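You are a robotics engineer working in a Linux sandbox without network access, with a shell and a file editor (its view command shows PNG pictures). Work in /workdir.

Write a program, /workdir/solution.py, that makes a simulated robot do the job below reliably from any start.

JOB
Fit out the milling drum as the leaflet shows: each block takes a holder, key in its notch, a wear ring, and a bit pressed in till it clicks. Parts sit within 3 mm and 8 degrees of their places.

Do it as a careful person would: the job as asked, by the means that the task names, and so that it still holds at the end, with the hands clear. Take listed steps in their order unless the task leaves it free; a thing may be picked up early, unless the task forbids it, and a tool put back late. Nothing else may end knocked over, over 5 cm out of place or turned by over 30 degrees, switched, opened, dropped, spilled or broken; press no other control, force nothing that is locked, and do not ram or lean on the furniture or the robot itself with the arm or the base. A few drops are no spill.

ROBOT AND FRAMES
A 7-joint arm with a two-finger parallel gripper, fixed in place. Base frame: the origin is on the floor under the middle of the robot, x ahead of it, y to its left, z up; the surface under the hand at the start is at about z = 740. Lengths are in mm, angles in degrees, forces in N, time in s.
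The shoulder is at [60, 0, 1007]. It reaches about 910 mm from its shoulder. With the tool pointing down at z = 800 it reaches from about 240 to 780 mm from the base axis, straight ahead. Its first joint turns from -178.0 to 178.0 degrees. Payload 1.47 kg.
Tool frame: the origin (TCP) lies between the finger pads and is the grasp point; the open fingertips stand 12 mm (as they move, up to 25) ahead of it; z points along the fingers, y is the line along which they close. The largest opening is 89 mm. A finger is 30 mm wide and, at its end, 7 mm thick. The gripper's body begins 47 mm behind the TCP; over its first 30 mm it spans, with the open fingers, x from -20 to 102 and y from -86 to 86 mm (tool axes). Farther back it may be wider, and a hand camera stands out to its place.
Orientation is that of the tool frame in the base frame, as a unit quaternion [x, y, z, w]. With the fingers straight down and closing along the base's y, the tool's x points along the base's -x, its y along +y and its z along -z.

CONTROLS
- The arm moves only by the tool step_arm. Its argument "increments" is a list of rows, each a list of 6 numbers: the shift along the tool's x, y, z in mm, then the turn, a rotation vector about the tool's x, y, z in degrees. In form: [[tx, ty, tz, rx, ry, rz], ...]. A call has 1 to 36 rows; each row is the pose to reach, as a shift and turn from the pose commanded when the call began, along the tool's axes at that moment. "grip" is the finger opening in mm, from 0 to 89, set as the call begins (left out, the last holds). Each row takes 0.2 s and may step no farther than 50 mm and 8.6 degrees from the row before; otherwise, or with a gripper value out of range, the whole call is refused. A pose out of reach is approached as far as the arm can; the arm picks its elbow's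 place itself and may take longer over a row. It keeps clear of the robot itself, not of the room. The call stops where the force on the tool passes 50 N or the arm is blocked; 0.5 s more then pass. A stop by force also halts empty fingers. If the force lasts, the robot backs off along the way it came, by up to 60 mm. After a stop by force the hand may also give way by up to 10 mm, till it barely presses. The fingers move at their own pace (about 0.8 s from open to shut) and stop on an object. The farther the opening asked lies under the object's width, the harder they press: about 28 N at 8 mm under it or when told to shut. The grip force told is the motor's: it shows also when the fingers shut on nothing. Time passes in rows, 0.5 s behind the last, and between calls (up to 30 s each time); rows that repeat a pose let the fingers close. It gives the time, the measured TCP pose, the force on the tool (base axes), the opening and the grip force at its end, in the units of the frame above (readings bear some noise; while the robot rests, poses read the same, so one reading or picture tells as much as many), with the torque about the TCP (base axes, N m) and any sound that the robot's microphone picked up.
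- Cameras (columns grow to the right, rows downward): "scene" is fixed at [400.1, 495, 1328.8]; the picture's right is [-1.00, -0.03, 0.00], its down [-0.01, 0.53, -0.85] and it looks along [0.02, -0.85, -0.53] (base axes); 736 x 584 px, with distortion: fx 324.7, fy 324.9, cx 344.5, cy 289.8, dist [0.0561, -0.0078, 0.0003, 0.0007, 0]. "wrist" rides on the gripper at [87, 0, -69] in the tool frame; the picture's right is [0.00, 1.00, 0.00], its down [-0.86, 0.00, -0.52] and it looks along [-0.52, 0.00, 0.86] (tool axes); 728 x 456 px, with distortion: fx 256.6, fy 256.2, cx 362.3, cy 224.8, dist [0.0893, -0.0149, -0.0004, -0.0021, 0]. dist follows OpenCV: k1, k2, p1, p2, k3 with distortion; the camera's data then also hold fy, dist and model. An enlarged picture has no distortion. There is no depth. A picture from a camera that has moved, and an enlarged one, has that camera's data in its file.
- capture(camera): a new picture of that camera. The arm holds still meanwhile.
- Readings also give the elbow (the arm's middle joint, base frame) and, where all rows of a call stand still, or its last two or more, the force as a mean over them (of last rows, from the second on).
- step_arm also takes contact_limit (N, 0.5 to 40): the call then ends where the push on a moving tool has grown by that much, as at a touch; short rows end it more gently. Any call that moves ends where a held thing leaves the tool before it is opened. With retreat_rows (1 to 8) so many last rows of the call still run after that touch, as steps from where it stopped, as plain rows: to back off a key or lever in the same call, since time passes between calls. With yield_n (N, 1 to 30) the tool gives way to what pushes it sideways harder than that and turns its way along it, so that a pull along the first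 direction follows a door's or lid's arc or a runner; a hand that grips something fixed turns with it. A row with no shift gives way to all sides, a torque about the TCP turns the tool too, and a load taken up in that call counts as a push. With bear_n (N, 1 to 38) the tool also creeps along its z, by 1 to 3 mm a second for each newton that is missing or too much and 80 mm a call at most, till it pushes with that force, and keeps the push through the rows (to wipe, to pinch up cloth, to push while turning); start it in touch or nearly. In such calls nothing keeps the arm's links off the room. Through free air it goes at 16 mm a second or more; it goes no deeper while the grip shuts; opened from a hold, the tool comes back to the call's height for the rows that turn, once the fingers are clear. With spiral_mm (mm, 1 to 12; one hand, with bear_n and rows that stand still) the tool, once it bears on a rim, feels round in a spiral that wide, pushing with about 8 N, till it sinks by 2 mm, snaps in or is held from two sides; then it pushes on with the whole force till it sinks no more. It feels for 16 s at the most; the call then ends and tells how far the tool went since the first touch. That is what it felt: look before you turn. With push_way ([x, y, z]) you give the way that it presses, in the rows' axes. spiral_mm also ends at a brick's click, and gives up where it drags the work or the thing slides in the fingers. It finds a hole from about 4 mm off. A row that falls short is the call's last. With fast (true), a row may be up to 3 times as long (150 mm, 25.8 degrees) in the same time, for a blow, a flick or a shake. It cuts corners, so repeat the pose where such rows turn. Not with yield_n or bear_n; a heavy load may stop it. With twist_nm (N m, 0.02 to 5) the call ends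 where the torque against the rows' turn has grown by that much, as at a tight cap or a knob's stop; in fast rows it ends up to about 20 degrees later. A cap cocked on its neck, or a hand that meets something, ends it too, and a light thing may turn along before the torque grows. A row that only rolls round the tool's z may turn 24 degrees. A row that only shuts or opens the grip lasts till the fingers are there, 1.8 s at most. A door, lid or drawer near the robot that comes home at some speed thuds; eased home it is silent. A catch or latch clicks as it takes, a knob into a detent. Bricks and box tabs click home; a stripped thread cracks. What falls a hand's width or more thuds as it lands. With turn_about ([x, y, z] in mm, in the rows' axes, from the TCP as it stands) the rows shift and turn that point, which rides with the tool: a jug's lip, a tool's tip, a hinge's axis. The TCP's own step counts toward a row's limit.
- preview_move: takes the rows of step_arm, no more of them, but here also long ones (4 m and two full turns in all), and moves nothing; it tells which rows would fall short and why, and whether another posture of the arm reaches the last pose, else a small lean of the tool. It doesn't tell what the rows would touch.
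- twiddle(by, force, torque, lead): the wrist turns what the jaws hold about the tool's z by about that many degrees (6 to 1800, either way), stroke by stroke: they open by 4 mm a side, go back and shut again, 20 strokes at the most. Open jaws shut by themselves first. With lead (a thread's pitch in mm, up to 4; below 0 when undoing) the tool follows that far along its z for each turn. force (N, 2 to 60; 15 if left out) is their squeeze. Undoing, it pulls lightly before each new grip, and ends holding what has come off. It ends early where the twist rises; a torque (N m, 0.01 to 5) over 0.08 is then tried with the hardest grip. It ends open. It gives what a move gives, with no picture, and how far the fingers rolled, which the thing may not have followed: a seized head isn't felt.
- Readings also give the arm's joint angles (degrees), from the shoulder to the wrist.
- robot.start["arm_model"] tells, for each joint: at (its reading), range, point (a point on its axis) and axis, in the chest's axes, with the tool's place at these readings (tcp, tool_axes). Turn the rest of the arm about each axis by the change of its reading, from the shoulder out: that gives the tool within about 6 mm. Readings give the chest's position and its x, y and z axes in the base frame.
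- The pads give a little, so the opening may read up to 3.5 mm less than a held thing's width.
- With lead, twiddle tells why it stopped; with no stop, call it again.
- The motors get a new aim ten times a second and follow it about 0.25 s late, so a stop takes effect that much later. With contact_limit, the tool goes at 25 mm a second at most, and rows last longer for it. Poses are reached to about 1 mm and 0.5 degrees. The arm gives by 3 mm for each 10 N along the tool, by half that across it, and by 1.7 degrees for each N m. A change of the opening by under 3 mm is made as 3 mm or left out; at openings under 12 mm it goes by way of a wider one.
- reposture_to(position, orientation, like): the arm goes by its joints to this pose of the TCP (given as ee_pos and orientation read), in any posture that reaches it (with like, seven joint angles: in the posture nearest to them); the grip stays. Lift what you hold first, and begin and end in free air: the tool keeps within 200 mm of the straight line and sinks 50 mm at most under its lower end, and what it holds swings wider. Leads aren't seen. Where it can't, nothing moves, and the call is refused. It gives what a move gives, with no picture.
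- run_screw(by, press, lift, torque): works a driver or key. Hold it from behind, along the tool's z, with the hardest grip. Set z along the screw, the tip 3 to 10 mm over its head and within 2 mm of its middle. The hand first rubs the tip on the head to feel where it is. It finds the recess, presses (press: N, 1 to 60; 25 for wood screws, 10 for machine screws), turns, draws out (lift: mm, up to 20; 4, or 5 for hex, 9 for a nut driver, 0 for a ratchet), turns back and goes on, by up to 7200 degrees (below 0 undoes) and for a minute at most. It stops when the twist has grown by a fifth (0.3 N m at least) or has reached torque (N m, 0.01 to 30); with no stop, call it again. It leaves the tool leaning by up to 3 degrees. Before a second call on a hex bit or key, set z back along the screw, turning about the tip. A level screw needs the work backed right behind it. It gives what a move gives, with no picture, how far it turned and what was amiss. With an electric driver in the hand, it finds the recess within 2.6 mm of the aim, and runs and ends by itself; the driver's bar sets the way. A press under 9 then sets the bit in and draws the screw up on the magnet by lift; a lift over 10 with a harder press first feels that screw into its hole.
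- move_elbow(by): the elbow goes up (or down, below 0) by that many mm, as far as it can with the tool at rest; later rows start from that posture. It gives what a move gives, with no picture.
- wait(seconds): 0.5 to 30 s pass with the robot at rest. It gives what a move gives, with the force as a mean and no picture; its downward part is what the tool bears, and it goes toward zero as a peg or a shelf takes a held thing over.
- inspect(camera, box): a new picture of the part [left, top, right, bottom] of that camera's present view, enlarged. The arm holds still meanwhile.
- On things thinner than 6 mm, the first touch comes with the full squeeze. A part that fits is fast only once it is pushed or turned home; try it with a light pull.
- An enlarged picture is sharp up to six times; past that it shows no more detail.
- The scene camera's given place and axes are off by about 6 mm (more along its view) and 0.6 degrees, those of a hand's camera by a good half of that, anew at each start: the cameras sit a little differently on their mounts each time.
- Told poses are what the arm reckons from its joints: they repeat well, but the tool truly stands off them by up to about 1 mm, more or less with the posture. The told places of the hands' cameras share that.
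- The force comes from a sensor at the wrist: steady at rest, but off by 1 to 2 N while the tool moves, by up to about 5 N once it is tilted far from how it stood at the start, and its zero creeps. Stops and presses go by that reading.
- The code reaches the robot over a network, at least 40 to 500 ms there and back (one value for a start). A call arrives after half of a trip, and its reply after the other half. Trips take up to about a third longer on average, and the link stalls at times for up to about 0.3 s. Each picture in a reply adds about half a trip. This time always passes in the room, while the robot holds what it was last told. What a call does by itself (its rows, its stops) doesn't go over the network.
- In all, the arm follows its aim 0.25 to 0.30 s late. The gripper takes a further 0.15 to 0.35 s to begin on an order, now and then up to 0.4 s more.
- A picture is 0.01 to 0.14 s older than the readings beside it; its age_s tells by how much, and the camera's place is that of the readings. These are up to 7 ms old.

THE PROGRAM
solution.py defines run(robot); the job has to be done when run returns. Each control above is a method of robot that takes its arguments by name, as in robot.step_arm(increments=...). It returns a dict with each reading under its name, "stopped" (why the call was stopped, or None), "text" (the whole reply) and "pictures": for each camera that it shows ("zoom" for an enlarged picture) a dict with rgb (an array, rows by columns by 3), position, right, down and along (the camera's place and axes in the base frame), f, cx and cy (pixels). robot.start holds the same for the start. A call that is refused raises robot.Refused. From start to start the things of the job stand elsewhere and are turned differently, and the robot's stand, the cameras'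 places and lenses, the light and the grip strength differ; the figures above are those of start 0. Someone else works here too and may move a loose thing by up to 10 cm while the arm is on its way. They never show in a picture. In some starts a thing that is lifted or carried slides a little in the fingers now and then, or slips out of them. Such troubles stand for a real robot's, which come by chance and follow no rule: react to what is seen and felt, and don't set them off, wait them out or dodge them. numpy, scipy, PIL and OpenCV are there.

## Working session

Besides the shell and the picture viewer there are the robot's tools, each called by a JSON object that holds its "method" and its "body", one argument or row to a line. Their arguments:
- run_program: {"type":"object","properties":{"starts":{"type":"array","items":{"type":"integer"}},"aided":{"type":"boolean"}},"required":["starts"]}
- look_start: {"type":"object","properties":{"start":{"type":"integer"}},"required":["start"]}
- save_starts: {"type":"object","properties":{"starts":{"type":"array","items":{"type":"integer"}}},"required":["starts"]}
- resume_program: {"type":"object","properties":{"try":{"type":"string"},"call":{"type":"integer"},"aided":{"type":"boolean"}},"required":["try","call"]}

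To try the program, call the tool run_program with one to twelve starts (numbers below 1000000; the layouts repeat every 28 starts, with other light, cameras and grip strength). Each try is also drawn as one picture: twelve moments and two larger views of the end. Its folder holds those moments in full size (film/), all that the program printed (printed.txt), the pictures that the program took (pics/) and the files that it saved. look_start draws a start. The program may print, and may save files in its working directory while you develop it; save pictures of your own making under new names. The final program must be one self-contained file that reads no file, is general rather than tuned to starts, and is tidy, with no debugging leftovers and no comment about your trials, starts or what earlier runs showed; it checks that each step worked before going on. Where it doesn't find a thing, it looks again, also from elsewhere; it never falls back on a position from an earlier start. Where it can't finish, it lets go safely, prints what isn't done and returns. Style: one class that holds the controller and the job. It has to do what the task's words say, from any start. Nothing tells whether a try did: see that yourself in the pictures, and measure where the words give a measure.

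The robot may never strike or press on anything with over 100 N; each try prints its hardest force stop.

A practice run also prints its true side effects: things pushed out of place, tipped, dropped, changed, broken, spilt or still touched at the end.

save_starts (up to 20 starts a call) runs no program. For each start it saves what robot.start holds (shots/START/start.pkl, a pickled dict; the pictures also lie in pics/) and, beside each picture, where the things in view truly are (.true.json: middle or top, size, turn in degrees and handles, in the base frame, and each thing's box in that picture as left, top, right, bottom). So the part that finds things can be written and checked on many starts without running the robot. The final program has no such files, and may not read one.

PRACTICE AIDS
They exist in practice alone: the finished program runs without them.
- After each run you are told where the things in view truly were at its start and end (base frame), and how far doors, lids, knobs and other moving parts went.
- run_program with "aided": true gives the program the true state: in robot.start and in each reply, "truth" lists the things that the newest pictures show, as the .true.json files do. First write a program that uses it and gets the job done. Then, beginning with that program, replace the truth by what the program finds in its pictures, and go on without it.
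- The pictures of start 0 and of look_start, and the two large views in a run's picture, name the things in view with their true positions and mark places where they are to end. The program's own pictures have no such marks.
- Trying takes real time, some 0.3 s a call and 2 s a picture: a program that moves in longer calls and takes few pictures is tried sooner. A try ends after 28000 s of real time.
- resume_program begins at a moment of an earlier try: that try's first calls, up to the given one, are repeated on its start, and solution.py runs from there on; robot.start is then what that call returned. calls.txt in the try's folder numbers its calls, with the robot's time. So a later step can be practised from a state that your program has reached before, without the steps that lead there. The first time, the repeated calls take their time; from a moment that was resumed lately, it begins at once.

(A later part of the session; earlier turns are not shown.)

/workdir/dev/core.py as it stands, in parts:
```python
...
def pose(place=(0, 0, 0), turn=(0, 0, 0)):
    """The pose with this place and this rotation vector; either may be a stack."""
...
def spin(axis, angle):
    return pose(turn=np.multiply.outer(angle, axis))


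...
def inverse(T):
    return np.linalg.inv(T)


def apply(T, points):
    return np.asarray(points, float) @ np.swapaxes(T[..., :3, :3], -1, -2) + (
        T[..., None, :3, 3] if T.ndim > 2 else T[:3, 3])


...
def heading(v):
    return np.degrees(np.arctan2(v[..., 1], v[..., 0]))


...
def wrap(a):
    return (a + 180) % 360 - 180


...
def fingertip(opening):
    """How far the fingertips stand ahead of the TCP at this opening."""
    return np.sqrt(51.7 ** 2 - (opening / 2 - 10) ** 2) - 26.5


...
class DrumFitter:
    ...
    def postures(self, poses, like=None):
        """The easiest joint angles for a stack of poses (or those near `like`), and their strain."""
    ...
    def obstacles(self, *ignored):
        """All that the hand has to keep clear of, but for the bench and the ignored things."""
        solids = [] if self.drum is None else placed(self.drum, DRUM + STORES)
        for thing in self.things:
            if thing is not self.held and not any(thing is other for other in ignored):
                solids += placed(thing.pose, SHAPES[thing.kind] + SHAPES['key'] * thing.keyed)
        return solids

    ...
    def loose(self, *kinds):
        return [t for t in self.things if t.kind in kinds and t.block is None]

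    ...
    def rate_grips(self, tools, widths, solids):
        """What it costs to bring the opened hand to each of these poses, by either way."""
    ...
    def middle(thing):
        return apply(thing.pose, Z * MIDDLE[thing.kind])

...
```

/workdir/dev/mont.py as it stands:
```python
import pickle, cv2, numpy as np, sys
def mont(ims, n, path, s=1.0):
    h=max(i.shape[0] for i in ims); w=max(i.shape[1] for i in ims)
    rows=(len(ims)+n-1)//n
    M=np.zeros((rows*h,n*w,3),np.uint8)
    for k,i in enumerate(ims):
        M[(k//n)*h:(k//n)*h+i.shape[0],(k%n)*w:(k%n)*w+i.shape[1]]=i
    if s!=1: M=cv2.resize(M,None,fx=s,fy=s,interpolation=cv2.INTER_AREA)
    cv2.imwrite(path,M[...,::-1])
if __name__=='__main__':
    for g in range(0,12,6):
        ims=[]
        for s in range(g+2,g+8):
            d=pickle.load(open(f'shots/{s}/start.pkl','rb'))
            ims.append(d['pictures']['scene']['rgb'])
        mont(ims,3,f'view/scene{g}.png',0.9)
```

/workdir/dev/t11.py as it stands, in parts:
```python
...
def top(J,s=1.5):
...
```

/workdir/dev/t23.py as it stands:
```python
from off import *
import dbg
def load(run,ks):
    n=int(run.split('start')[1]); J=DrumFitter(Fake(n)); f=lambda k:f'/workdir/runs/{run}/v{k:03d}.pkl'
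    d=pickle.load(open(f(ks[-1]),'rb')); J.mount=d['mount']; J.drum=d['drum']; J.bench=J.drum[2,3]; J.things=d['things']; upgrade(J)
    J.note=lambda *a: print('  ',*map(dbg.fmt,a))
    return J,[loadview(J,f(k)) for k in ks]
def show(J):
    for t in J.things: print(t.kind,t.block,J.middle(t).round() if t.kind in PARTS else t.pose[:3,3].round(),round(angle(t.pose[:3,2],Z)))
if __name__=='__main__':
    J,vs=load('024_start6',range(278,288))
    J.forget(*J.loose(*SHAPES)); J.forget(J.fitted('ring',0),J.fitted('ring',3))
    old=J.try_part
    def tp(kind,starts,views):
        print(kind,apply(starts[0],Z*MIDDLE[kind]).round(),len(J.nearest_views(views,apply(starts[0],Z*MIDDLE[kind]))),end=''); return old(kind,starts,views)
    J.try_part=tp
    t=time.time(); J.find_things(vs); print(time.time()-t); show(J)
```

```bash
cd /workdir/dev; cat p3_cam.py p4_move.py
```

```text
    # ------------------------------------------------------------ pictures

    def view(self, picture, on_hand=True):
        """A picture with its camera, and with the hand as it stood when it was taken."""
        told = frame(picture['position'], picture['along'], picture['right'])
        lab = cv2.cvtColor(picture['rgb'].astype(np.float32) / 255, cv2.COLOR_RGB2Lab)
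        return SimpleNamespace(
            rgb=picture['rgb'], lab=cv2.GaussianBlur(lab, (0, 0), 0.8) * np.float32([1, 1.3, 1.3]),
            told=told, camera=told @ self.mount if on_hand else told, lens=picture,
            tool=self.tool, maps=None,
            hand=placed(self.tool, [solid(c) for c, _ in hand_pieces(self.opening)[:IN_VIEW]]))

    @staticmethod
    def pixels(camera, lens, points):
        """Where points show in a picture; far outside it if they are out of the lens's field."""
        p = (points - camera[:3, 3]) @ camera[:3, :3]
        depth = np.maximum(p[..., 2], 1e-3)
        x, y = p[..., 0] / depth, p[..., 1] / depth
        r2 = x * x + y * y
        if 'dist' in lens:
            k1, k2, p1, p2, k3 = lens['dist']
            gain = 1 + r2 * (k1 + r2 * (k2 + r2 * k3))
            x, y = (x * gain + 2 * p1 * x * y + p2 * (r2 + 2 * x * x),
                    y * gain + 2 * p2 * x * y + p1 * (r2 + 2 * y * y))
        out = np.stack([lens['cx'] + lens['f'] * x, lens['cy'] + lens.get('fy', lens['f']) * y], -1)
        out[r2 > 4] = -1000
        return out.astype(np.float32)

    def sample(self, view, image, points, outside=np.nan):
        """The image's values where the points show."""
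        at = self.pixels(view.camera, view.lens, points).reshape(-1, 2)
        count = len(at)
        at = np.pad(at, ((0, -count % 512), (0, 0))).reshape(-1, 512, 2)
        values = cv2.remap(image, at, None, cv2.INTER_LINEAR, borderValue=(outside,) * 4)
        return values.reshape(-1, *image.shape[2:])[:count].reshape(
            points.shape[:-1] + image.shape[2:])

    def in_sight(self, view, points, solids, shrink=0.5):
        """Which of the points lie in the picture, with no solid before them."""
        eye, at = view.camera[:3, 3], self.pixels(view.camera, view.lens, points)
        framed = ((at > 0) & (at < view.rgb.shape[1::-1])).all(1)
        return framed & (first_hit(eye, unit(points - eye), solids, shrink)
                         > np.linalg.norm(points - eye, axis=1))

    def photograph(self, points):
        """An enlarged wrist picture that holds these points."""
        at = self.pixels(self.tool @ WRIST_CAMERA @ self.mount, self.lens, points)
        size = np.array(self.lens['rgb'].shape[1::-1])
        low, high = np.clip(at.min(0), 0, size), np.clip(at.max(0), 0, size)
        half = size / 2 * np.clip(((high - low) / size).max(), 1 / 6, 1)
        middle = np.clip((low + high) / 2, half, size - half)
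        area = np.r_[middle - half, middle + half].round().astype(int).tolist()
        return self.view(self.robot.inspect(camera='wrist', box=area)['pictures']['zoom'])

    # ------------------------------------------------------------ fitting models to edges

    def seek(self, view, edges, reach):
        """Looks across each model edge for the picture's edge, up to `reach` mm to either side.

        Returns the directions looked along, how far off the edges lie, and how clear they are.
        """
        points, tangents = edges[:, :3], edges[:, 3:]
        rays = points - view.camera[:3, 3]
        across = unit(np.cross(rays, tangents))
        pixel = np.median(rays @ view.camera[:3, 2]) / view.lens['f']
        reach = max(reach, 2 * pixel)
        count = int(np.clip(reach / (0.6 * pixel), 4, 24))
        step = reach / count
        offsets = np.arange(-count - 2, count + 3) * step
        probes = (points[:, None, None] + offsets[:, None, None] * across[:, None, None]
                  + np.array([-1, 0, 1])[:, None] * max(0.7, 1.5 * pixel) * tangents[:, None, None])
        colour = self.sample(view, view.lab, probes).mean(2)
        change = np.linalg.norm(colour[:, 2:] - colour[:, :-2], axis=2) / min(1, step / pixel)
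        inside = np.isfinite(change[:, count + 1])
        change = np.nan_to_num(change)
        before, here, after = change[:, :-2], change[:, 1:-1], change[:, 2:]
        offsets = offsets[2:-2]
        merit = (np.sqrt(here) * ((here > before) & (here >= after))
                 * np.exp(-1.2 * (offsets / reach) ** 2))
        best = np.arange(len(edges)), merit.argmax(1)
        bend = np.minimum(before[best] - 2 * here[best] + after[best], -1e-6)
        shift = offsets[best[1]] + step * np.clip((before[best] - after[best]) / (2 * bend), -1, 1)
        clear = soft(here[best], 3.5, 2.5) * (merit[best] > 0)
        return SimpleNamespace(points=points[inside], across=across[inside], shift=shift[inside],
                               clear=clear[inside], inside=inside, pixel=pixel, reach=reach)

    @staticmethod
    def robust_step(J, shift, clear, scale, stiffness, pull):
        """The parameter change that best explains the shifts, with little heed to stray ones."""
        change = np.zeros(J.shape[1])
        for widen in (3, 2, 1.4, 1, 1):
            weight = clear / (1 + ((shift - J @ change) / (scale * widen)) ** 2) ** 2
            change = np.linalg.solve((J.T * weight) @ J + np.diag(stiffness + 1e-2),
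                                     (J.T * weight) @ shift + stiffness * pull)
        return change

    def fit(self, T, model, views, reaches, stiffness=0.0, anchor=None, calibrate=False):
        """Refines a pose till the edges that model(T, view) gives lie on the pictures' edges.

        `stiffness` ties the pose to the anchor pose (at first, to itself), in its own axes.
        With `calibrate`, the wrist camera's mount is refined too.
        """
        anchor = T if anchor is None else anchor
        stiffness = np.broadcast_to(stiffness, 6)
        if calibrate:
            stiffness = np.r_[stiffness, 0.05, 0.05, 0.05, 4, 4, 4]
        for reach in reaches:
            rows, found = [], []
            for view in views:
                edges = model(T, view)
                if len(edges):
                    e = self.seek(view, edges, reach)
                    rows.append(np.hstack([
                        sign * np.hstack([e.across @ F[:3, :3], np.radians(
                            np.cross(e.points - F[:3, 3], e.across)) @ F[:3, :3]])
                        for sign, F in [(1, T), (-1, view.camera)][:1 + calibrate]]))
                    found.append(np.c_[e.shift, e.clear, np.full(len(e.shift), e.reach / 3)])
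            if not rows:
                break
            pull = np.concatenate([np.r_[D[:3, 3], turn_of(D)] for D in [
                inverse(T) @ anchor, inverse(self.mount)][:1 + calibrate]])
            change = self.robust_step(np.vstack(rows), *np.vstack(found).T, stiffness, pull)
            T = T @ pose(change[:3], change[3:6])
            if calibrate:
                self.mount = self.mount @ pose(change[6:9], change[9:])
                for view in views:
                    view.camera = view.told @ self.mount
        return T

    def agreement(self, T, model, views, slack=0.7):
        """The share of a model's visible edges that the pictures bear out."""
        marks = [np.zeros(8)]
        for view in views:
            edges = model(T, view)
            if len(edges):
                e = self.seek(view, edges, 2 * slack)
                marks.append(e.clear * np.exp(-0.5 * (e.shift / max(slack, 0.7 * e.pixel)) ** 2))
        return np.concatenate(marks).mean()

    def best_fit(self, starts, model, views, reaches, stiffness=0.0):
        """The best of the fits from several starting poses, with its agreement."""
        rough = [self.fit(T, model, views, reaches[:2], stiffness) for T in starts]
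        rough.sort(key=lambda T: -self.agreement(T, model, views, reaches[1] / 4))
        fits = [self.fit(T, model, views, reaches[1:], stiffness) for T in rough[:4]]
        marks = [self.agreement(T, model, views) for T in fits]
        return fits[np.argmax(marks)], max(marks)

    # ------------------------------------------------------------ finding the drum

    def drum_edges(self, T, view):
        edges = moved(T, FACES)
        return edges[self.in_sight(view, edges[:, :3], view.hand + placed(T, DRUM), 1.0)]

    def spot_drum(self, views):
        """The drum's rough pose from its row of yellow blocks, and how well that matches."""
        pitch = 5.0
        axis = np.arange(-1000, 1000, pitch)
        plane = np.stack([*np.meshgrid(axis, axis), np.full((len(axis),) * 2, self.bench + 100)], -1)
        layers = []
        for view in views:
            r, g, b = np.moveaxis(np.log(view.rgb.astype(np.float32) + 8), -1, 0)
            yellow = soft(g - b, 0.8, 0.15) * soft(r - g, 0.55, -0.1) * soft(g, 4.0, 0.2)
            layers.append(self.sample(view, yellow, plane))
        seen = np.isfinite(layers)
        yellow = (np.nansum(layers, 0) / np.maximum(seen.sum(0), 1)).astype(np.float32)
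        yellow[np.abs(np.linalg.norm(plane[..., :2], axis=-1) - 600) > 400] = 0
        local = plane[160:241, 160:241] * (1, 1, 0)
        best = 0, None
        for yaw in range(0, 360, 4):
            back = apply(spin(Z, -yaw), local)
            template = sum((np.abs(back - apply(T, (0, 0, -25)) * (1, 1, 0)) < (40, 30, 1)).all(-1)
                           for T in BLOCKS).astype(np.float32)
            template = template / template.sum() - 1.5 / template.size
            match = cv2.filter2D(yellow, -1, template)
            match[angle(plane * (1, 1, 0), level(yaw)) > 60] = 0
            at = np.unravel_index(match.argmax(), match.shape)
            if match[at] > best[0]:
                best = match[at], pose(plane[at] - 100 * Z, Z * yaw)
        return best

    # ------------------------------------------------------------ getting about

    def obstacles(self, *ignored):
        """All that the hand has to keep clear of, but for the bench and the ignored things."""
        solids = [] if self.drum is None else placed(self.drum, DRUM + STORES)
        for thing in self.things:
            if thing is not self.held and not any(thing is other for other in ignored):
                solids += placed(thing.pose, SHAPES[thing.kind] + SHAPES['key'] * thing.keyed)
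        return solids

    def hand_points(self, opening, coarse=1.0):
        return np.vstack([skin(c, pitch * coarse) for c, pitch in hand_pieces(opening)])

    def moving_points(self):
        """Points on the hand and on what it holds, in the tool frame."""
        held = [] if self.held is None else [apply(self.held.in_hand, SURFACE[self.held.kind])]
        return np.vstack([self.hand_points(self.opening, 2)] + held)

    def room(self, poses, points, solids, most=30.0):
        """For each tool pose, how far these points of the tool stay from solids and bench."""
        world = apply(poses, points)
        return np.minimum(gap(world, solids, most), world[..., 2] - self.bench).min(-1)

    def inland(self, points):
        """How far these points lie behind the bench's front edge."""
        return (points - self.drum[:3, 3]) @ self.drum[:3, 0] - BENCH_X[0]

    def raised(self, T, height, like):
        """A clear way up from a pose to this height: the poses at its bend and at its top, and the
        joints there. It is as upright as can be, but keeps a held part well over the bench."""
        out = unit((T[:3, 3] - self.shoulder) * (1, 1, 0))
        away, left, upright = box((0, -30, -60, -100, -150, 40, 80, 130),
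                                  (0, -25, 25, -60, 60, -110, 110), (0, 0.55)).T
        rise = max(0, height - T[2, 3])
        tops = np.outer(away, out) + np.outer(left, np.cross(Z, out)) + Z * rise
        bends = np.where(upright[:, None] > 0, np.outer(upright * rise, Z), tops / 2)
        joints, strain = self.postures(pose(np.vstack([tops, bends])) @ T, like)
        costs = strain.reshape(2, -1).max(0) + np.hypot(away, left) / 100 + upright
        if self.held is not None:
            costs += np.maximum(0, 170 - self.inland(T[:3, 3] + tops)) / 40
        points, solids = self.moving_points(), self.obstacles()
        for k in np.argsort(costs):
            if np.isfinite(costs[k]) and costs[k] == costs.min():
                count = int(np.linalg.norm(tops[k]) / 25) + 3
                shifts = np.linspace([0 * Z, bends[k]], [bends[k], tops[k]], count, axis=1)
                room = self.room(pose(shifts.reshape(-1, 3)) @ T, points, solids, 10)
                costs[k] += (room[0] - room.min()) / 2 if room.min() > min(room[0], 4) - 2 else np.inf
        best = costs.argmin()
        if np.isfinite(costs[best]):
            return pose([bends[best], tops[best]]) @ T, joints[best]
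        return None

    def route(self, goal, like, floor):
        """The lowest clear way to the goal: the way up, the joints to cross over to, the way down."""
        points, solids = self.moving_points(), self.obstacles()
        ends = self.room(np.array([self.tool, goal]), points, solids)
        lowest = max(floor, min(self.tool[2, 3], goal[2, 3]))
        if self.held is None and self.offset(goal) > 120:
            lowest = max(lowest, self.bench + 140)
        best = -np.inf, None
        for height in np.arange(lowest, max(lowest, self.bench + 420) + 1, 30):
            up, down = self.raised(self.tool, height, self.joints), self.raised(goal, height, like)
            if up is None or down is None:
                continue
            count = int(np.abs(down[1] - up[1]).max() / 3) + 2
            path = self.forward(np.linspace(up[1], down[1], count))[0]
            near = np.linalg.norm(path[:, None, :3, 3] - [self.tool[:3, 3], goal[:3, 3]], axis=2)
            wanted = np.minimum(25, (np.minimum(ends, 25) - 3 + 0.12 * near).min(1))
            spare = (self.room(path, points, solids) - wanted).min()
            if spare > best[0]:
                best = spare, (up[0], down[1], [down[0][0], goal])
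            if spare >= 0:
                break
        return best[1] if best[0] > -8 else None

    def swing(self, joints):
        """Turns the joints evenly to these angles, in hops so short that each goes straight."""
        count = int((np.abs(joints - self.joints) / [50, 35, 50, 50, 70, 60, 120]).max()) + 1
        hops = np.linspace(self.joints, joints, count + 1)[1:]
        for hop, T in zip(hops, self.forward(hops)[0]):
            try:
                stopped = self.read(self.robot.reposture_to(
                    position=T[:3, 3].tolist(), like=hop.tolist(),
                    orientation=Rotation.from_matrix(T[:3, :3]).as_quat().tolist()))['stopped']
            except self.robot.Refused:
                stopped = self.follow(self.forward(np.linspace(self.joints, hop, 8)[1:])[0])
                stopped = stopped or (self.offset(T) > 10 and 'the arm is in its own way')
            if stopped:
                return stopped
        return None

    def travel(self, goal, floor=0.0, then=None):
        """Takes the hand to a pose in free air, in the posture that suits the pose after it."""
        if self.offset(goal) < 4:
            return
        then = goal if then is None else then
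        way = self.route(goal, self.postures(then[None])[0][0], floor)
        stopped = 'no clear way'
        if way is not None:
            up, joints, down = way
            stopped = self.offset(up[-1]) > 3 and self.follow(up)
            stopped = stopped or self.swing(joints)
            for path in (down, [goal]):
                if not stopped and self.offset(goal) > 3:
                    stopped = self.follow(path)
        if self.offset(goal) > 5:
            self.mishaps.append(then)
            self.note('short', inverse(goal) @ self.tool, self.joints.round())
            raise Trouble(f"the arm didn't get where it was sent ({stopped or 'out of reach'})")

    # ------------------------------------------------------------ the first look round

    def aimed(self, target, distance, way, side):
        """The tool pose from which the wrist camera looks straight at the target."""
        T = frame((0, 0, 0), way, side)
        return pose(target - apply(T @ WRIST_CAMERA, Z * distance)) @ T

    def overhead(self, spot, half=250.0, height=490.0):
        """A picture of this patch of the bench from above it, or as near to that as the arm gets."""
        out = (spot - self.shoulder) * (1, 1, 0)
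        distance, out = np.linalg.norm(out), unit(out)
        reach = np.clip(distance, 370, 700)
        eye = self.shoulder * (1, 1, 0) + out * reach + Z * (self.bench + height)
        lean = np.degrees(np.arctan2(distance - reach, height)) + 16
        self.travel(self.aimed(eye, 0, np.tan(np.radians(lean)) * out - Z, out),
                    eye[2] - 160)
        left = np.cross(Z, out)
        return self.photograph(spot * (1, 1, 0) + Z * self.bench
                               + half * np.array([out, -out, left, -left]))

    def unfold(self):
        """Brings the elbow up and forward, from where the arm is free to go anywhere."""
        out = unit((self.tool[:3, 3] - self.shoulder) * (1, 1, 0))
        height = self.bench + 380
        with suppress(Trouble):
            self.travel(frame(self.shoulder * (1, 1, 0) + 460 * out + Z * height, -Z, out), height)

    def place_drum(self, spot):
        """Fits the drum's pose in a picture of this spot; returns that picture if it shows there."""
        view = self.overhead(spot)
        match, guess = self.spot_drum([view])
        if match > 0.2:
            starts = [guess @ pose((x, y, 0), Z * yaw)
                      for x, y, yaw in product((-10, 0, 10), (-10, 0, 10), (-4, 0, 4))]
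            T, mark = self.best_fit(starts, self.drum_edges, [view], (10, 7, 5, 4, 3),
                                    [0, 0, 0.05, 1e4, 1e4, 0])
            if mark > 0.55:
                self.drum = T
                return view
        raise Trouble("the drum isn't there")

    def find_drum(self):
        """Finds the drum and calibrates the wrist camera on it; returns the pictures taken."""
        match, guess = self.spot_drum([self.view(self.robot.start['pictures']['scene'], False)])
        spots = [guess[:3, 3]] if match > 0.05 else []
        spots += [self.shoulder + 520 * level(heading(self.tool[:3, 3] - self.shoulder) + a)
                  for a in (0, -40, 40, -80, 80)]
        for spot in spots:
            self.unfold()
            with suppress(Trouble):
                views = [self.place_drum(spot)]
                views += self.views_of_blocks()
                self.calibrate(views)
                return views[1:]
        raise Trouble("didn't find the drum")

    def views_of_blocks(self):
        """Pictures of the blocks' faces, with the hand turned another way for each."""
        faces = apply(self.drum, FACES[:, :3])
        middle, axes, views = faces.mean(0), self.drum[:3, :3], []
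        for way, side in (((0.6, 0, -1), X), ((0.2, 0.15, -1), Y), ((0, 0, -1), X),
                          ((0.2, -0.15, -1), -Y)):
            poses = np.array([self.aimed(middle, distance, axes @ way, axes @ side)
                              for distance in range(300, 460, 20)])
            usable = np.isfinite(self.postures(poses)[1]) & (poses[:, 2, 3] > self.bench + 315)
            if usable.any():
                with suppress(Trouble):
                    self.travel(poses[usable.argmax()], self.bench + 315)
                    views.append(self.photograph(middle + 1.1 * (faces - middle)))
        return views

    def calibrate(self, views):
        """Solves for the camera's mount and the drum's pose from several pictures of it."""
        local, seen = FACES[::10, :3], []
        for view in views:
            starts = [pose(view.camera[:3, :2] @ shift) @ self.drum
                      for shift in product((-12, -6, 0, 6, 12), repeat=2)]
            T, mark = self.best_fit(starts, self.drum_edges, [view], (6, 4, 3, 2, 1.5),
                                    [0, 0, 0.05, 300, 300, 30])
            if mark > 0.55:
                seen.append((view, apply(inverse(view.camera) @ T, local)))
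        if len(seen) < 3:
            raise Trouble("couldn't make out the drum's blocks")

        def unpack(x):
            return pose(x[:3], x[3:6]), self.drum @ pose(x[6:9], Z * x[9])

        def misses(x):
            mount, drum = unpack(x)
            return np.concatenate([x[:6] * [0.2, 0.2, 0.2, 2, 2, 2]] + [
                (apply(view.told @ mount, points) - apply(drum, local)).ravel()
                for view, points in seen])

        self.mount, self.drum = unpack(least_squares(misses, np.zeros(10)).x)
        self.adjust([view for view, _ in seen], (3, 2, 1.5, 1, 1))

    def adjust(self, views, reaches):
        """Refines the camera's mount and the drum's pose in those pictures that show the blocks."""
        for view in views:
            view.camera = view.told @ self.mount
        showing = [view for view in views if len(self.drum_edges(self.drum, view)) > 60]
        self.drum = self.fit(self.drum, self.drum_edges, showing, reaches, [0, 0, 3, 1e4, 1e4, 0],
                             pose(Z * (BENCH_HEIGHT - self.drum[2, 3])) @ self.drum, calibrate=True)
        self.bench = self.drum[2, 3]
        for view in views:
            view.camera = view.told @ self.mount

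    def survey(self, near=None):
        """Pictures of the bench or a patch of it, so close that each spot shows in several."""
        if near is None:
            spots = [(x, way * y, 0) for x, way in ((-70, 1), (170, -1)) for y in range(-460, 461, 230)]
            half, height = 250, 490
        else:
            x, y, _ = apply(inverse(self.drum), near)
            spots = [(np.clip(x + a, -130, 260), y + b, 0)
                     for a, b in ((-90, -110), (90, -110), (90, 110), (-90, 110))]
            half, height = 230, 440
        views = []
        for spot in apply(self.drum, spots):
            with suppress(Trouble):
                views.append(self.overhead(spot, half, height))
        if not views:
            raise Trouble("couldn't get a look at the bench")
        return views

    def close_look(self, spot, count=3, half=65.0, facing=None):
        """Pictures of what lies about this spot, from near by and from different sides, or from
        the side that a given direction faces."""
        out = unit((spot - self.shoulder) * (1, 1, 0))
        solids = self.obstacles()
        poses, costs = [], []
        for tilt, bearing, distance, dip in product((15, 35, 55), range(0, 360, 45),
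                                                    (200, 270, 350), (0, 22)):
            way = level(heading(out) + bearing) * np.tan(np.radians(tilt)) - Z
            camera = frame(spot - distance * unit(way), way, np.cross(out, Z)) @ spin(X, -dip)
            poses.append(camera @ inverse(WRIST_CAMERA))
            costs.append(distance / 100 + abs(tilt - 30) / 30)
        poses = np.array(poses)
        ways = apply(poses, WRIST_CAMERA[:3, 3:].T)[:, 0] - spot
        costs = np.array(costs) + self.postures(poses)[1] + np.maximum(0, poses[:, 2, 2] + 0.6) * 5
        costs[self.room(poses, self.hand_points(self.opening, 2), solids) < 22] = np.inf
        beyond = [s for s in solids if gap(spot[None], [s])[0] > 12]
        costs[first_hit(spot, unit(ways), beyond) < np.linalg.norm(ways, axis=1)] += 3
        if facing is not None:
            costs += angle(ways, facing) / 12
        views, misses = [], 0
        while len(views) < count and np.isfinite(costs.min()):
            best = costs.argmin()
            costs += 5 * np.maximum(0, 1 - angle(ways, ways[best]) / 55)
            costs[best] = np.inf
            try:
                self.travel(poses[best])
            except Trouble:
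                misses += 1
                if misses > 2:
                    raise
                continue
            views.append(self.photograph(spot + half * np.vstack([np.eye(3), -np.eye(3)])))
        return views
```

```bash
cd /workdir/dev; cat top.py; cat off.py; cat vv.py; ls ../runs/040_start122 | tail -30; tail -40 ../runs/040_start122/printed.txt
```

```text
"""top.py RUN:state ..."""
from t11 import *
ims=[]
for a in sys.argv[1:]:
    r,c=a.split(':'); J=state(r,int(c)); im=top(J,1.7); cv2.putText(im,a,(5,20),0,0.6,(255,0,255),2); ims.append(im)
mont(ims,2,'/workdir/view/a.png')
import pickle, json, sys, time, glob
sys.path.insert(0,'/workdir/dev')
from core import *
from mont import mont
np.set_printoptions(suppress=True,precision=2,linewidth=170)
class Fake:
    class Refused(Exception): pass
    def __init__(s,n): s.start=pickle.load(open(f'/workdir/shots/{n%28}/start.pkl','rb'))
def truth(n):
    T={}
    for c in ['scene','wrist']:
        for t in json.load(open(f'/workdir/shots/{n%28}/pics/000_{c}.true.json'))['things']:
            T[(t['name'],tuple(t['centre']))]=t
    return list(T.values())
def dots(J,v,P,im=None,col=(255,0,255),r=10):
    im=v.rgb.copy() if im is None else im
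    for u in J.pixels(v.camera,v.lens,P[:,:3]):
        if abs(u).max()<2000: cv2.circle(im,(int(u[0]*16),int(u[1]*16)),r,col,-1,cv2.LINE_AA,4)
    return im
def loadview(J,path):
    d=pickle.load(open(path,'rb')); pic=dict(d['pic'],rgb=cv2.imdecode(d['png'],1))
    J.tool=d['tool']; J.opening=d['opening']; v=J.view(pic,d['on_hand']); v.d=d; return v
def survey(n):
    D=[d for d in sorted(glob.glob(f'/workdir/runs/01[0-3]_start{n}')) if len(glob.glob(d+'/v*.pkl'))>8][-1]
    F=sorted(glob.glob(D+'/v*.pkl')); J=DrumFitter(Fake(n)); d=pickle.load(open(F[-1],'rb')); J.mount=d['mount']; J.drum=d['drum']; J.bench=J.drum[2,3]
    vs=[loadview(J,f) for f in F[1:]]
    J.raw=[v for v in vs if 'dist' in v.lens]; vs=[v for v in vs if 'dist' not in v.lens]
    J.calib=vs[:-5]; J.row=vs[-5:]; return J
def mosaic(J,views,s=1.0,z=10,xr=(480,-260),yr=(640,-640)):
    B,A=np.meshgrid(np.arange(*yr,-s),np.arange(*xr,-s)); P=apply(J.drum,np.stack([A,B,0*A+z],-1).reshape(-1,3)).reshape(*A.shape,3)
    out=np.zeros(A.shape+(3,)); best=np.full(A.shape,1e9)
    for v in views:
        c=J.sample(v,v.rgb.astype('f4'),P); d=np.linalg.norm(P-v.camera[:3,3],axis=-1)+(500 if 'dist' in v.lens else 0)
        m=np.isfinite(c[...,0])&(d<best); out[m]=c[m]; best[m]=d[m]
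    return out.astype('u1')
def record(n):
    D=[d for d in sorted(glob.glob(f'/workdir/runs/*_start{n}')) if glob.glob(d+'/rec.pkl')][-1]
    rec=pickle.load(open(D+'/rec.pkl','rb')); J=DrumFitter(Fake(n)); f=lambda k:f'{D}/v{k:03d}.pkl'
    d=pickle.load(open(f(rec['row'][-1]),'rb')); J.mount=d['mount']; J.drum=d['drum']; J.bench=J.drum[2,3]
    J.calib=[loadview(J,f(k)) for k in rec['calib']]; J.row=[loadview(J,f(k)) for k in rec['row']]
    J.close=[(T,[loadview(J,f(k)) for k in ks]) for T,ks in rec['close']]; J.raw=[]
    return J
def scene(n):
    import os
    J=record(n); f=f'/workdir/dev/cache/{n}.pkl'
    if os.path.exists(f): J.things=pickle.load(open(f,'rb'))
    else:
        J.find_things(J.row+J.calib[1:]); os.makedirs('/workdir/dev/cache',exist_ok=True); pickle.dump(J.things,open(f,'wb'))
    return J
def state(run,call):
    n=int(run.split('start')[1]); J=DrumFitter(Fake(n)); J.__dict__.update(pickle.load(open(f'/workdir/runs/{run}/state{call:03d}.pkl','rb'))); return upgrade(J)
def upgrade(J):
    for t in J.things:
        if not hasattr(t,'mark'): t.mark=1.0
    return J
"""vv.py RUNDIR ncol scale n... : montage of recorded views"""
import sys,pickle,cv2,os
sys.path.insert(0,'/workdir/dev')
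from mont import mont
D=sys.argv[1]; D=D if D.startswith('/') else '/workdir/runs/'+D; ims=[]
for n in sys.argv[4:]:
    n=int(n); f=f'{D}/show{n:03d}.png'
    im=cv2.imread(f)[...,::-1].copy() if os.path.exists(f) else cv2.imdecode(pickle.load(open(f'{D}/v{n:03d}.pkl','rb'))['png'],1)
    s=float(sys.argv[3]); im=cv2.resize(im,None,fx=s,fy=s,interpolation=cv2.INTER_AREA); cv2.putText(im,str(n),(5,22),0,0.7,(255,0,255),2); ims.append(im)
mont(ims,int(sys.argv[2]),'/workdir/view/a.png')
v148.pkl
v149.pkl
v150.pkl
v151.pkl
v152.pkl
v153.pkl
v154.pkl
v155.pkl
v156.pkl
v157.pkl
v158.pkl
v159.pkl
v160.pkl
v161.pkl
v162.pkl
v163.pkl
v164.pkl
v165.pkl
v166.pkl
v167.pkl
v168.pkl
v169.pkl
v170.pkl
v171.pkl
v172.pkl
v173.pkl
v174.pkl
v175.pkl
v176.pkl
v177.pkl
Setback: the holder isn't where it was.
Setback: the ring slipped out of the fingers.
Setback: the bit slipped out of the fingers.
Setback: found no way to take a bit.
Setback: found no way to take a bit.
Setback: found no way to take a bit.
Setback: found no way to take a bit.
Setback: found no way to take a bit.
Setback: found no way to take a bit.
Setback: found no way to take a bit.
Setback: found no way to take a bit.
Setback: found no way to take a bit.
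Not done: the bit of block 4.
```

```bash
cd /workdir/dev; cat t11.py; cat > t70.py <<'E'
from t23 import *
from t11 import top
J,vs=load('040_start122',[121])
show(J)
t=J.loose('bit')[0]
L=inverse(J.drum)@t.pose
print(L.round(2), apply(L,[0,0,97]).round(), apply(inverse(J.drum),J.shoulder).round())
im=top(J,1.7); 
mont([im,vs[0].rgb],2,'/workdir/view/a.png')
E
python3 t70.py
```

```text
from off import *
def top(J,s=1.5):
    im=np.full((int(680/s),int(1240/s),3),255,'u1'); B=inverse(J.drum)
    px=lambda P:np.c_[(620-P[:,1])/s,(400-P[:,0])/s]
    L=[(x,(200,200,200)) for x in placed(J.drum,DRUM)]
    for t in J.things: L+=[(x,dict(holder=(60,60,60),ring=(0,170,0),bit=(40,80,255)).get(t.kind,(200,150,90))) for x in placed(t.pose,SHAPES[t.kind]+SHAPES['key']*t.keyed)]
    for x,c in sorted(L,key=lambda e:e[0].corners[:,2].max()):
        h=cv2.convexHull((px(apply(B,x.corners))*16).astype('i4')); cv2.fillConvexPoly(im,h,c,cv2.LINE_AA,4); cv2.polylines(im,[h],True,(0,0,0),1,cv2.LINE_AA,4)
    for k in PARTS:
        for i,t in enumerate(J.loose(k)):
            p=px(apply(B@t.pose,[Z*MIDDLE[k]]))[0]; cv2.putText(im,f'{k[0]}{i}',(int(p[0]+14),int(p[1]-10)),0,0.5,(255,0,0),1,cv2.LINE_AA)
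    r=px(apply(B,J.shoulder[None]))[0]
    for R in(300,700): cv2.circle(im,(int(r[0]),int(r[1])),int(R/s),(255,160,160),1)
    im[int(620/s)]=0
    return im
if __name__=='__main__':
  ims=[]
  for n in map(int,sys.argv[1:]):
    J=scene(n); J.things=pickle.load(open(f'cache/k{n}.pkl','rb')); im=top(J); cv2.putText(im,str(n),(5,30),0,1,(255,0,255),2); ims.append(im)
  mont(ims,2,'/workdir/view/a.png')
leaflet None [825. -21. 740.] 0
holder stand None [560. 436. 740.] 0
bit stand None [ 640. -234.  740.] 0
bit 2 [556. 140. 926.] 28
bit 1 [597.  61. 919.] 22
bit 0 [638. -19. 908.] 16
holder 2 [578. 140. 883.] 28
holder 1 [615.  61. 875.] 22
holder 0 [651. -19. 862.] 16
ring 0 [643. -20. 893.] 16
ring 2 [563. 140. 911.] 28
ring 1 [603.  61. 904.] 22
holder 3 [540. 220. 888.] 34
ring 3 [522. 220. 914.] 34
bit None [475.  93. 761.] 77
[[   0.79   -0.42    0.44 -139.73]
 [   0.5     0.02   -0.87   41.17]
 [   0.36    0.91    0.22    9.  ]
 [   0.      0.      0.      1.  ]] [-97. -43.  31.] [-531.  -98.  267.]
```

View /workdir/view/a.png

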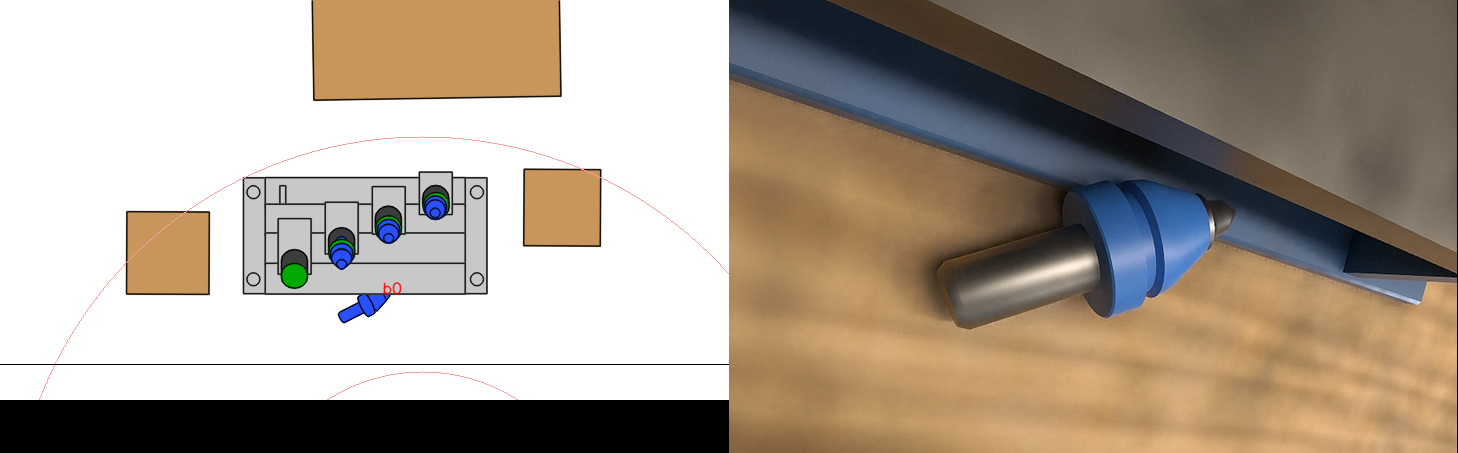

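```bash
cd /workdir/dev; cat > t71.py <<'E'
from t23 import *
J,vs=load('040_start122',[121])
t=J.loose('bit')[0]; T=t.pose; solids=J.obstacles(t)
first_roll = heading(T[2, :3])
rng=np.random.default_rng(0); n=6000
pitch=rng.uniform(-180,180,n); roll=first_roll+rng.uniform(-50,50,n)+rng.choice([0,180],n); height=rng.uniform(4,34,n); reach=rng.uniform(2,8,n); side=rng.uniform(-10,10,n)
G=pose(height[:,None]*Z)@spin(Z,roll)@spin(Y,180-pitch)@pose(np.c_[-side,0*side,reach-fingertip(19.4)])
tools=T@G
t0=time.time(); c=J.rate_grips(tools,np.full(n,19.4),solids); print(time.time()-t0,np.isfinite(c).sum())
for k in np.argsort(c)[:25]: print(np.round([c[k],pitch[k],wrap(roll[k]-first_roll),height[k],reach[k],side[k]],1), (inverse(J.drum)@tools[k])[:3,2].round(2))
E
python3 t71.py
```

```text
0.7039291858673096 17
[   1.4  114.3 -160.    30.8    5.3    9.6] [ 0.55 -0.39 -0.74]
[   3.3  101.9 -160.7   32.1    3.7    9.4] [ 0.47 -0.22 -0.85]
[   3.3 -140.7    5.    21.3    5.5   -7.4] [ 0.46 -0.77 -0.44]
[   3.6  100.5 -163.4   22.9    2.7    7.5] [ 0.43 -0.22 -0.88]
[   3.7   62.9 -147.2   30.6    2.3   -6. ] [ 0.31  0.46 -0.83]
[   4.   115.7 -167.3   15.6    4.7    9.7] [ 0.46 -0.46 -0.76]
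[   4.5   80.7 -158.6   28.9    3.7   -3.8] [ 0.34  0.12 -0.93]
[  4.7 -79.8  20.2  31.9   4.1   9.5] [ 0.32  0.12 -0.94]
[   4.9 -133.6    2.4   15.1    4.4   -5.7] [ 0.41 -0.73 -0.55]
[  5.  -72.5  30.8  33.4   3.7   7.2] [ 0.39  0.32 -0.87]
[  5.2 -72.4  28.   27.6   3.4   5.3] [ 0.35  0.3  -0.89]
[  5.2 -85.7  17.7  26.9   2.6   7.8] [ 0.33  0.01 -0.94]
[   5.3   93.5 -164.1   20.5    2.3    5.4] [ 0.37 -0.12 -0.92]
[   5.5   84.3 -161.3   24.4    2.3   -4. ] [ 0.34  0.04 -0.94]
[   5.7   74.2 -156.9   32.2    2.7   -5.6] [ 0.31  0.23 -0.92]
[  6.3 -84.3  15.5  19.9   2.1   5. ] [ 0.29  0.01 -0.96]
[   6.4   87.9 -163.9   17.7    2.7   -0.6] [ 0.33 -0.03 -0.94]
[   inf -118.9 -140.1   16.4    2.4   -6.3] [-0.36 -0.54  0.76]
[   inf -140.3   -5.7   28.6    5.2    5. ] [ 0.35 -0.82 -0.45]
[  inf 129.1 150.8  24.8   3.8  -4.8] [ 0.01 -0.85 -0.52]
[  inf -74.3 158.6  21.1   5.6  -4.8] [0.1  0.57 0.81]
[  inf   1.6 149.   26.8   7.9   2. ] [-0.45  0.86 -0.25]
[   inf -139.   140.9   11.4    4.5    9.7] [ 0.65 -0.37  0.67]
[   inf  133.1 -173.9   11.7    6.    -8.8] [ 0.44 -0.7  -0.55]
[   inf -170.8   21.5   26.8    6.1   -0.3] [ 0.5  -0.86  0.08]
```

```bash
cd /workdir/dev; cat > t72.py <<'E'
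from t23 import *
from t11 import top
ims=[]
for k in (50,62,98):
    J,vs=load('040_start117',[k])
    for t in J.loose('holder'): print(k,J.middle(t).round(),t.pose[:3,2].round(2),t.pose[:3,0].round(2),t.keyed,t.examined,np.linalg.norm((J.middle(t)-J.shoulder)[:2]).round(), apply(inverse(J.drum),J.middle(t)).round())
    ims+=[top(J,1.7),vs[0].rgb]
mont(ims,2,'/workdir/view/a.png')
E
python3 t72.py
```

```text
50 [449. 781. 762.] [-1.    0.    0.01] [-0.   -0.97  0.22] False True 873.0 [  8. 431.  22.]
62 [405. 797. 762.] [-0.92  0.39 -0.  ] [-0.39 -0.91 -0.14] False True 868.0 [-35. 447.  22.]
98 [359. 841. 762.] [-0.29  0.96  0.  ] [-0.95 -0.29 -0.15] False True 893.0 [-81. 491.  22.]
```

View /workdir/view/a.png

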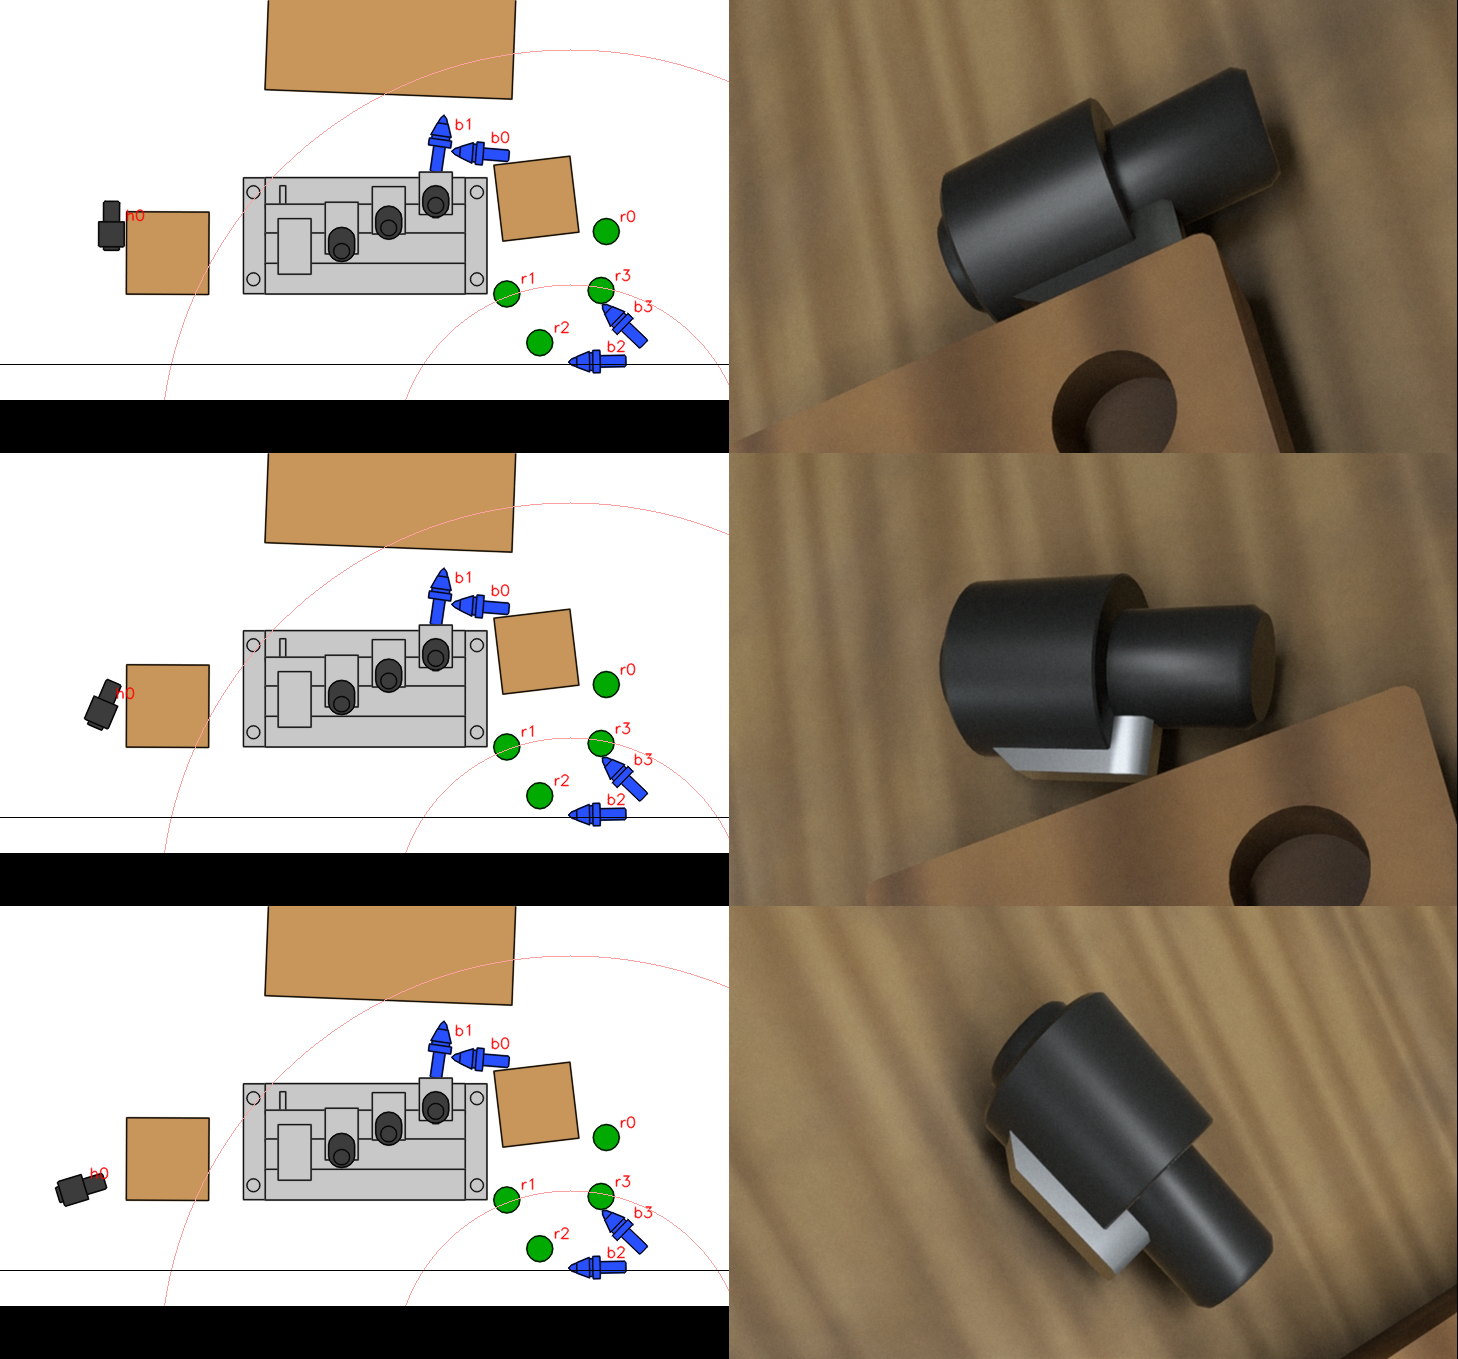

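```bash
cd /workdir/dev; cat > t73.py <<'E'
from t23 import *
for v in (50,62,98):
  J,vs=load('040_start117',[v])
  t=J.loose('holder')[0]; T=t.pose; solids=J.obstacles(t)
  first_roll = heading(T[2, :3])
  rng=np.random.default_rng(0); n=30000
  for name,w,hr in (('shank',27.4,(3,22)),('body',44,(40,74))):
    pitch=rng.uniform(-180,180,n); roll=first_roll+rng.uniform(-90,90,n)+rng.choice([0,180],n); height=rng.uniform(*hr,n); reach=rng.uniform(2,10,n); side=rng.uniform(-10,10,n)
    G=pose(height[:,None]*Z)@spin(Z,roll)@spin(Y,180-pitch)@pose(np.c_[-side,0*side,reach-fingertip(w)])
    tools=T@G
    t0=time.time(); c=J.rate_grips(tools,np.full(n,w),solids); print(v,name,time.time()-t0,np.isfinite(c).sum(), np.isfinite(J.postures(tools[tools[:,2,2]<-0.2][:4000])[1]).sum())
    for k in np.argsort(c)[:6]:
        if c[k]<np.inf: print(np.round([c[k],pitch[k],wrap(roll[k]-first_roll),height[k],reach[k],side[k]],1), (inverse(J.drum)@tools[k])[:3,2].round(2))
print(J.arm['range'], J.arm['point'], J.arm['tcp'], J.arm['at'])
E
python3 t73.py
```

```text
50 shank 2.0244972705841064 0 110
50 body 1.5872082710266113 0 384
62 shank 2.458556890487671 0 373
62 body 1.5654382705688477 0 355
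98 shank 2.186617612838745 28 595
[   1.  -110.4  -36.1   10.8    3.1   -0.5] [ 0.43  0.49 -0.76]
[   1.1 -121.9  -20.8    3.9    2.6   -4.5] [ 0.13  0.59 -0.79]
[   1.2 -126.   -19.2   10.3    3.2   -9.9] [ 0.08  0.64 -0.76]
[   1.3 -112.4  -46.2    3.4    2.    -9.8] [ 0.53  0.56 -0.64]
[   1.4 -118.8  -23.2    6.7    3.2    0.3] [ 0.19  0.56 -0.81]
[   1.5 -135.8  -10.7   12.2    3.2   -7.2] [-0.08  0.72 -0.68]
98 body 1.4767687320709229 0 51
[[-175.  175.]
 [-116.  118.]
 [-175.  175.]
 [  -3.  181.]
 [-175.  175.]
 [ -95.  178.]
 [-175.  175.]] [[ 60.    0.    0. ]
 [ 60.    0.    0. ]
 [ 45.1 -54.7 287.5]
 [ 58.4  -4.9 297.6]
 [148.5 333.4 324.5]
 [148.5 333.4 324.5]
 [168.  406.8 227.4]] [168.  406.7  77.6] [  74.78  -11.15    0.3   109.52    0.09   81.67 -104.91]
```

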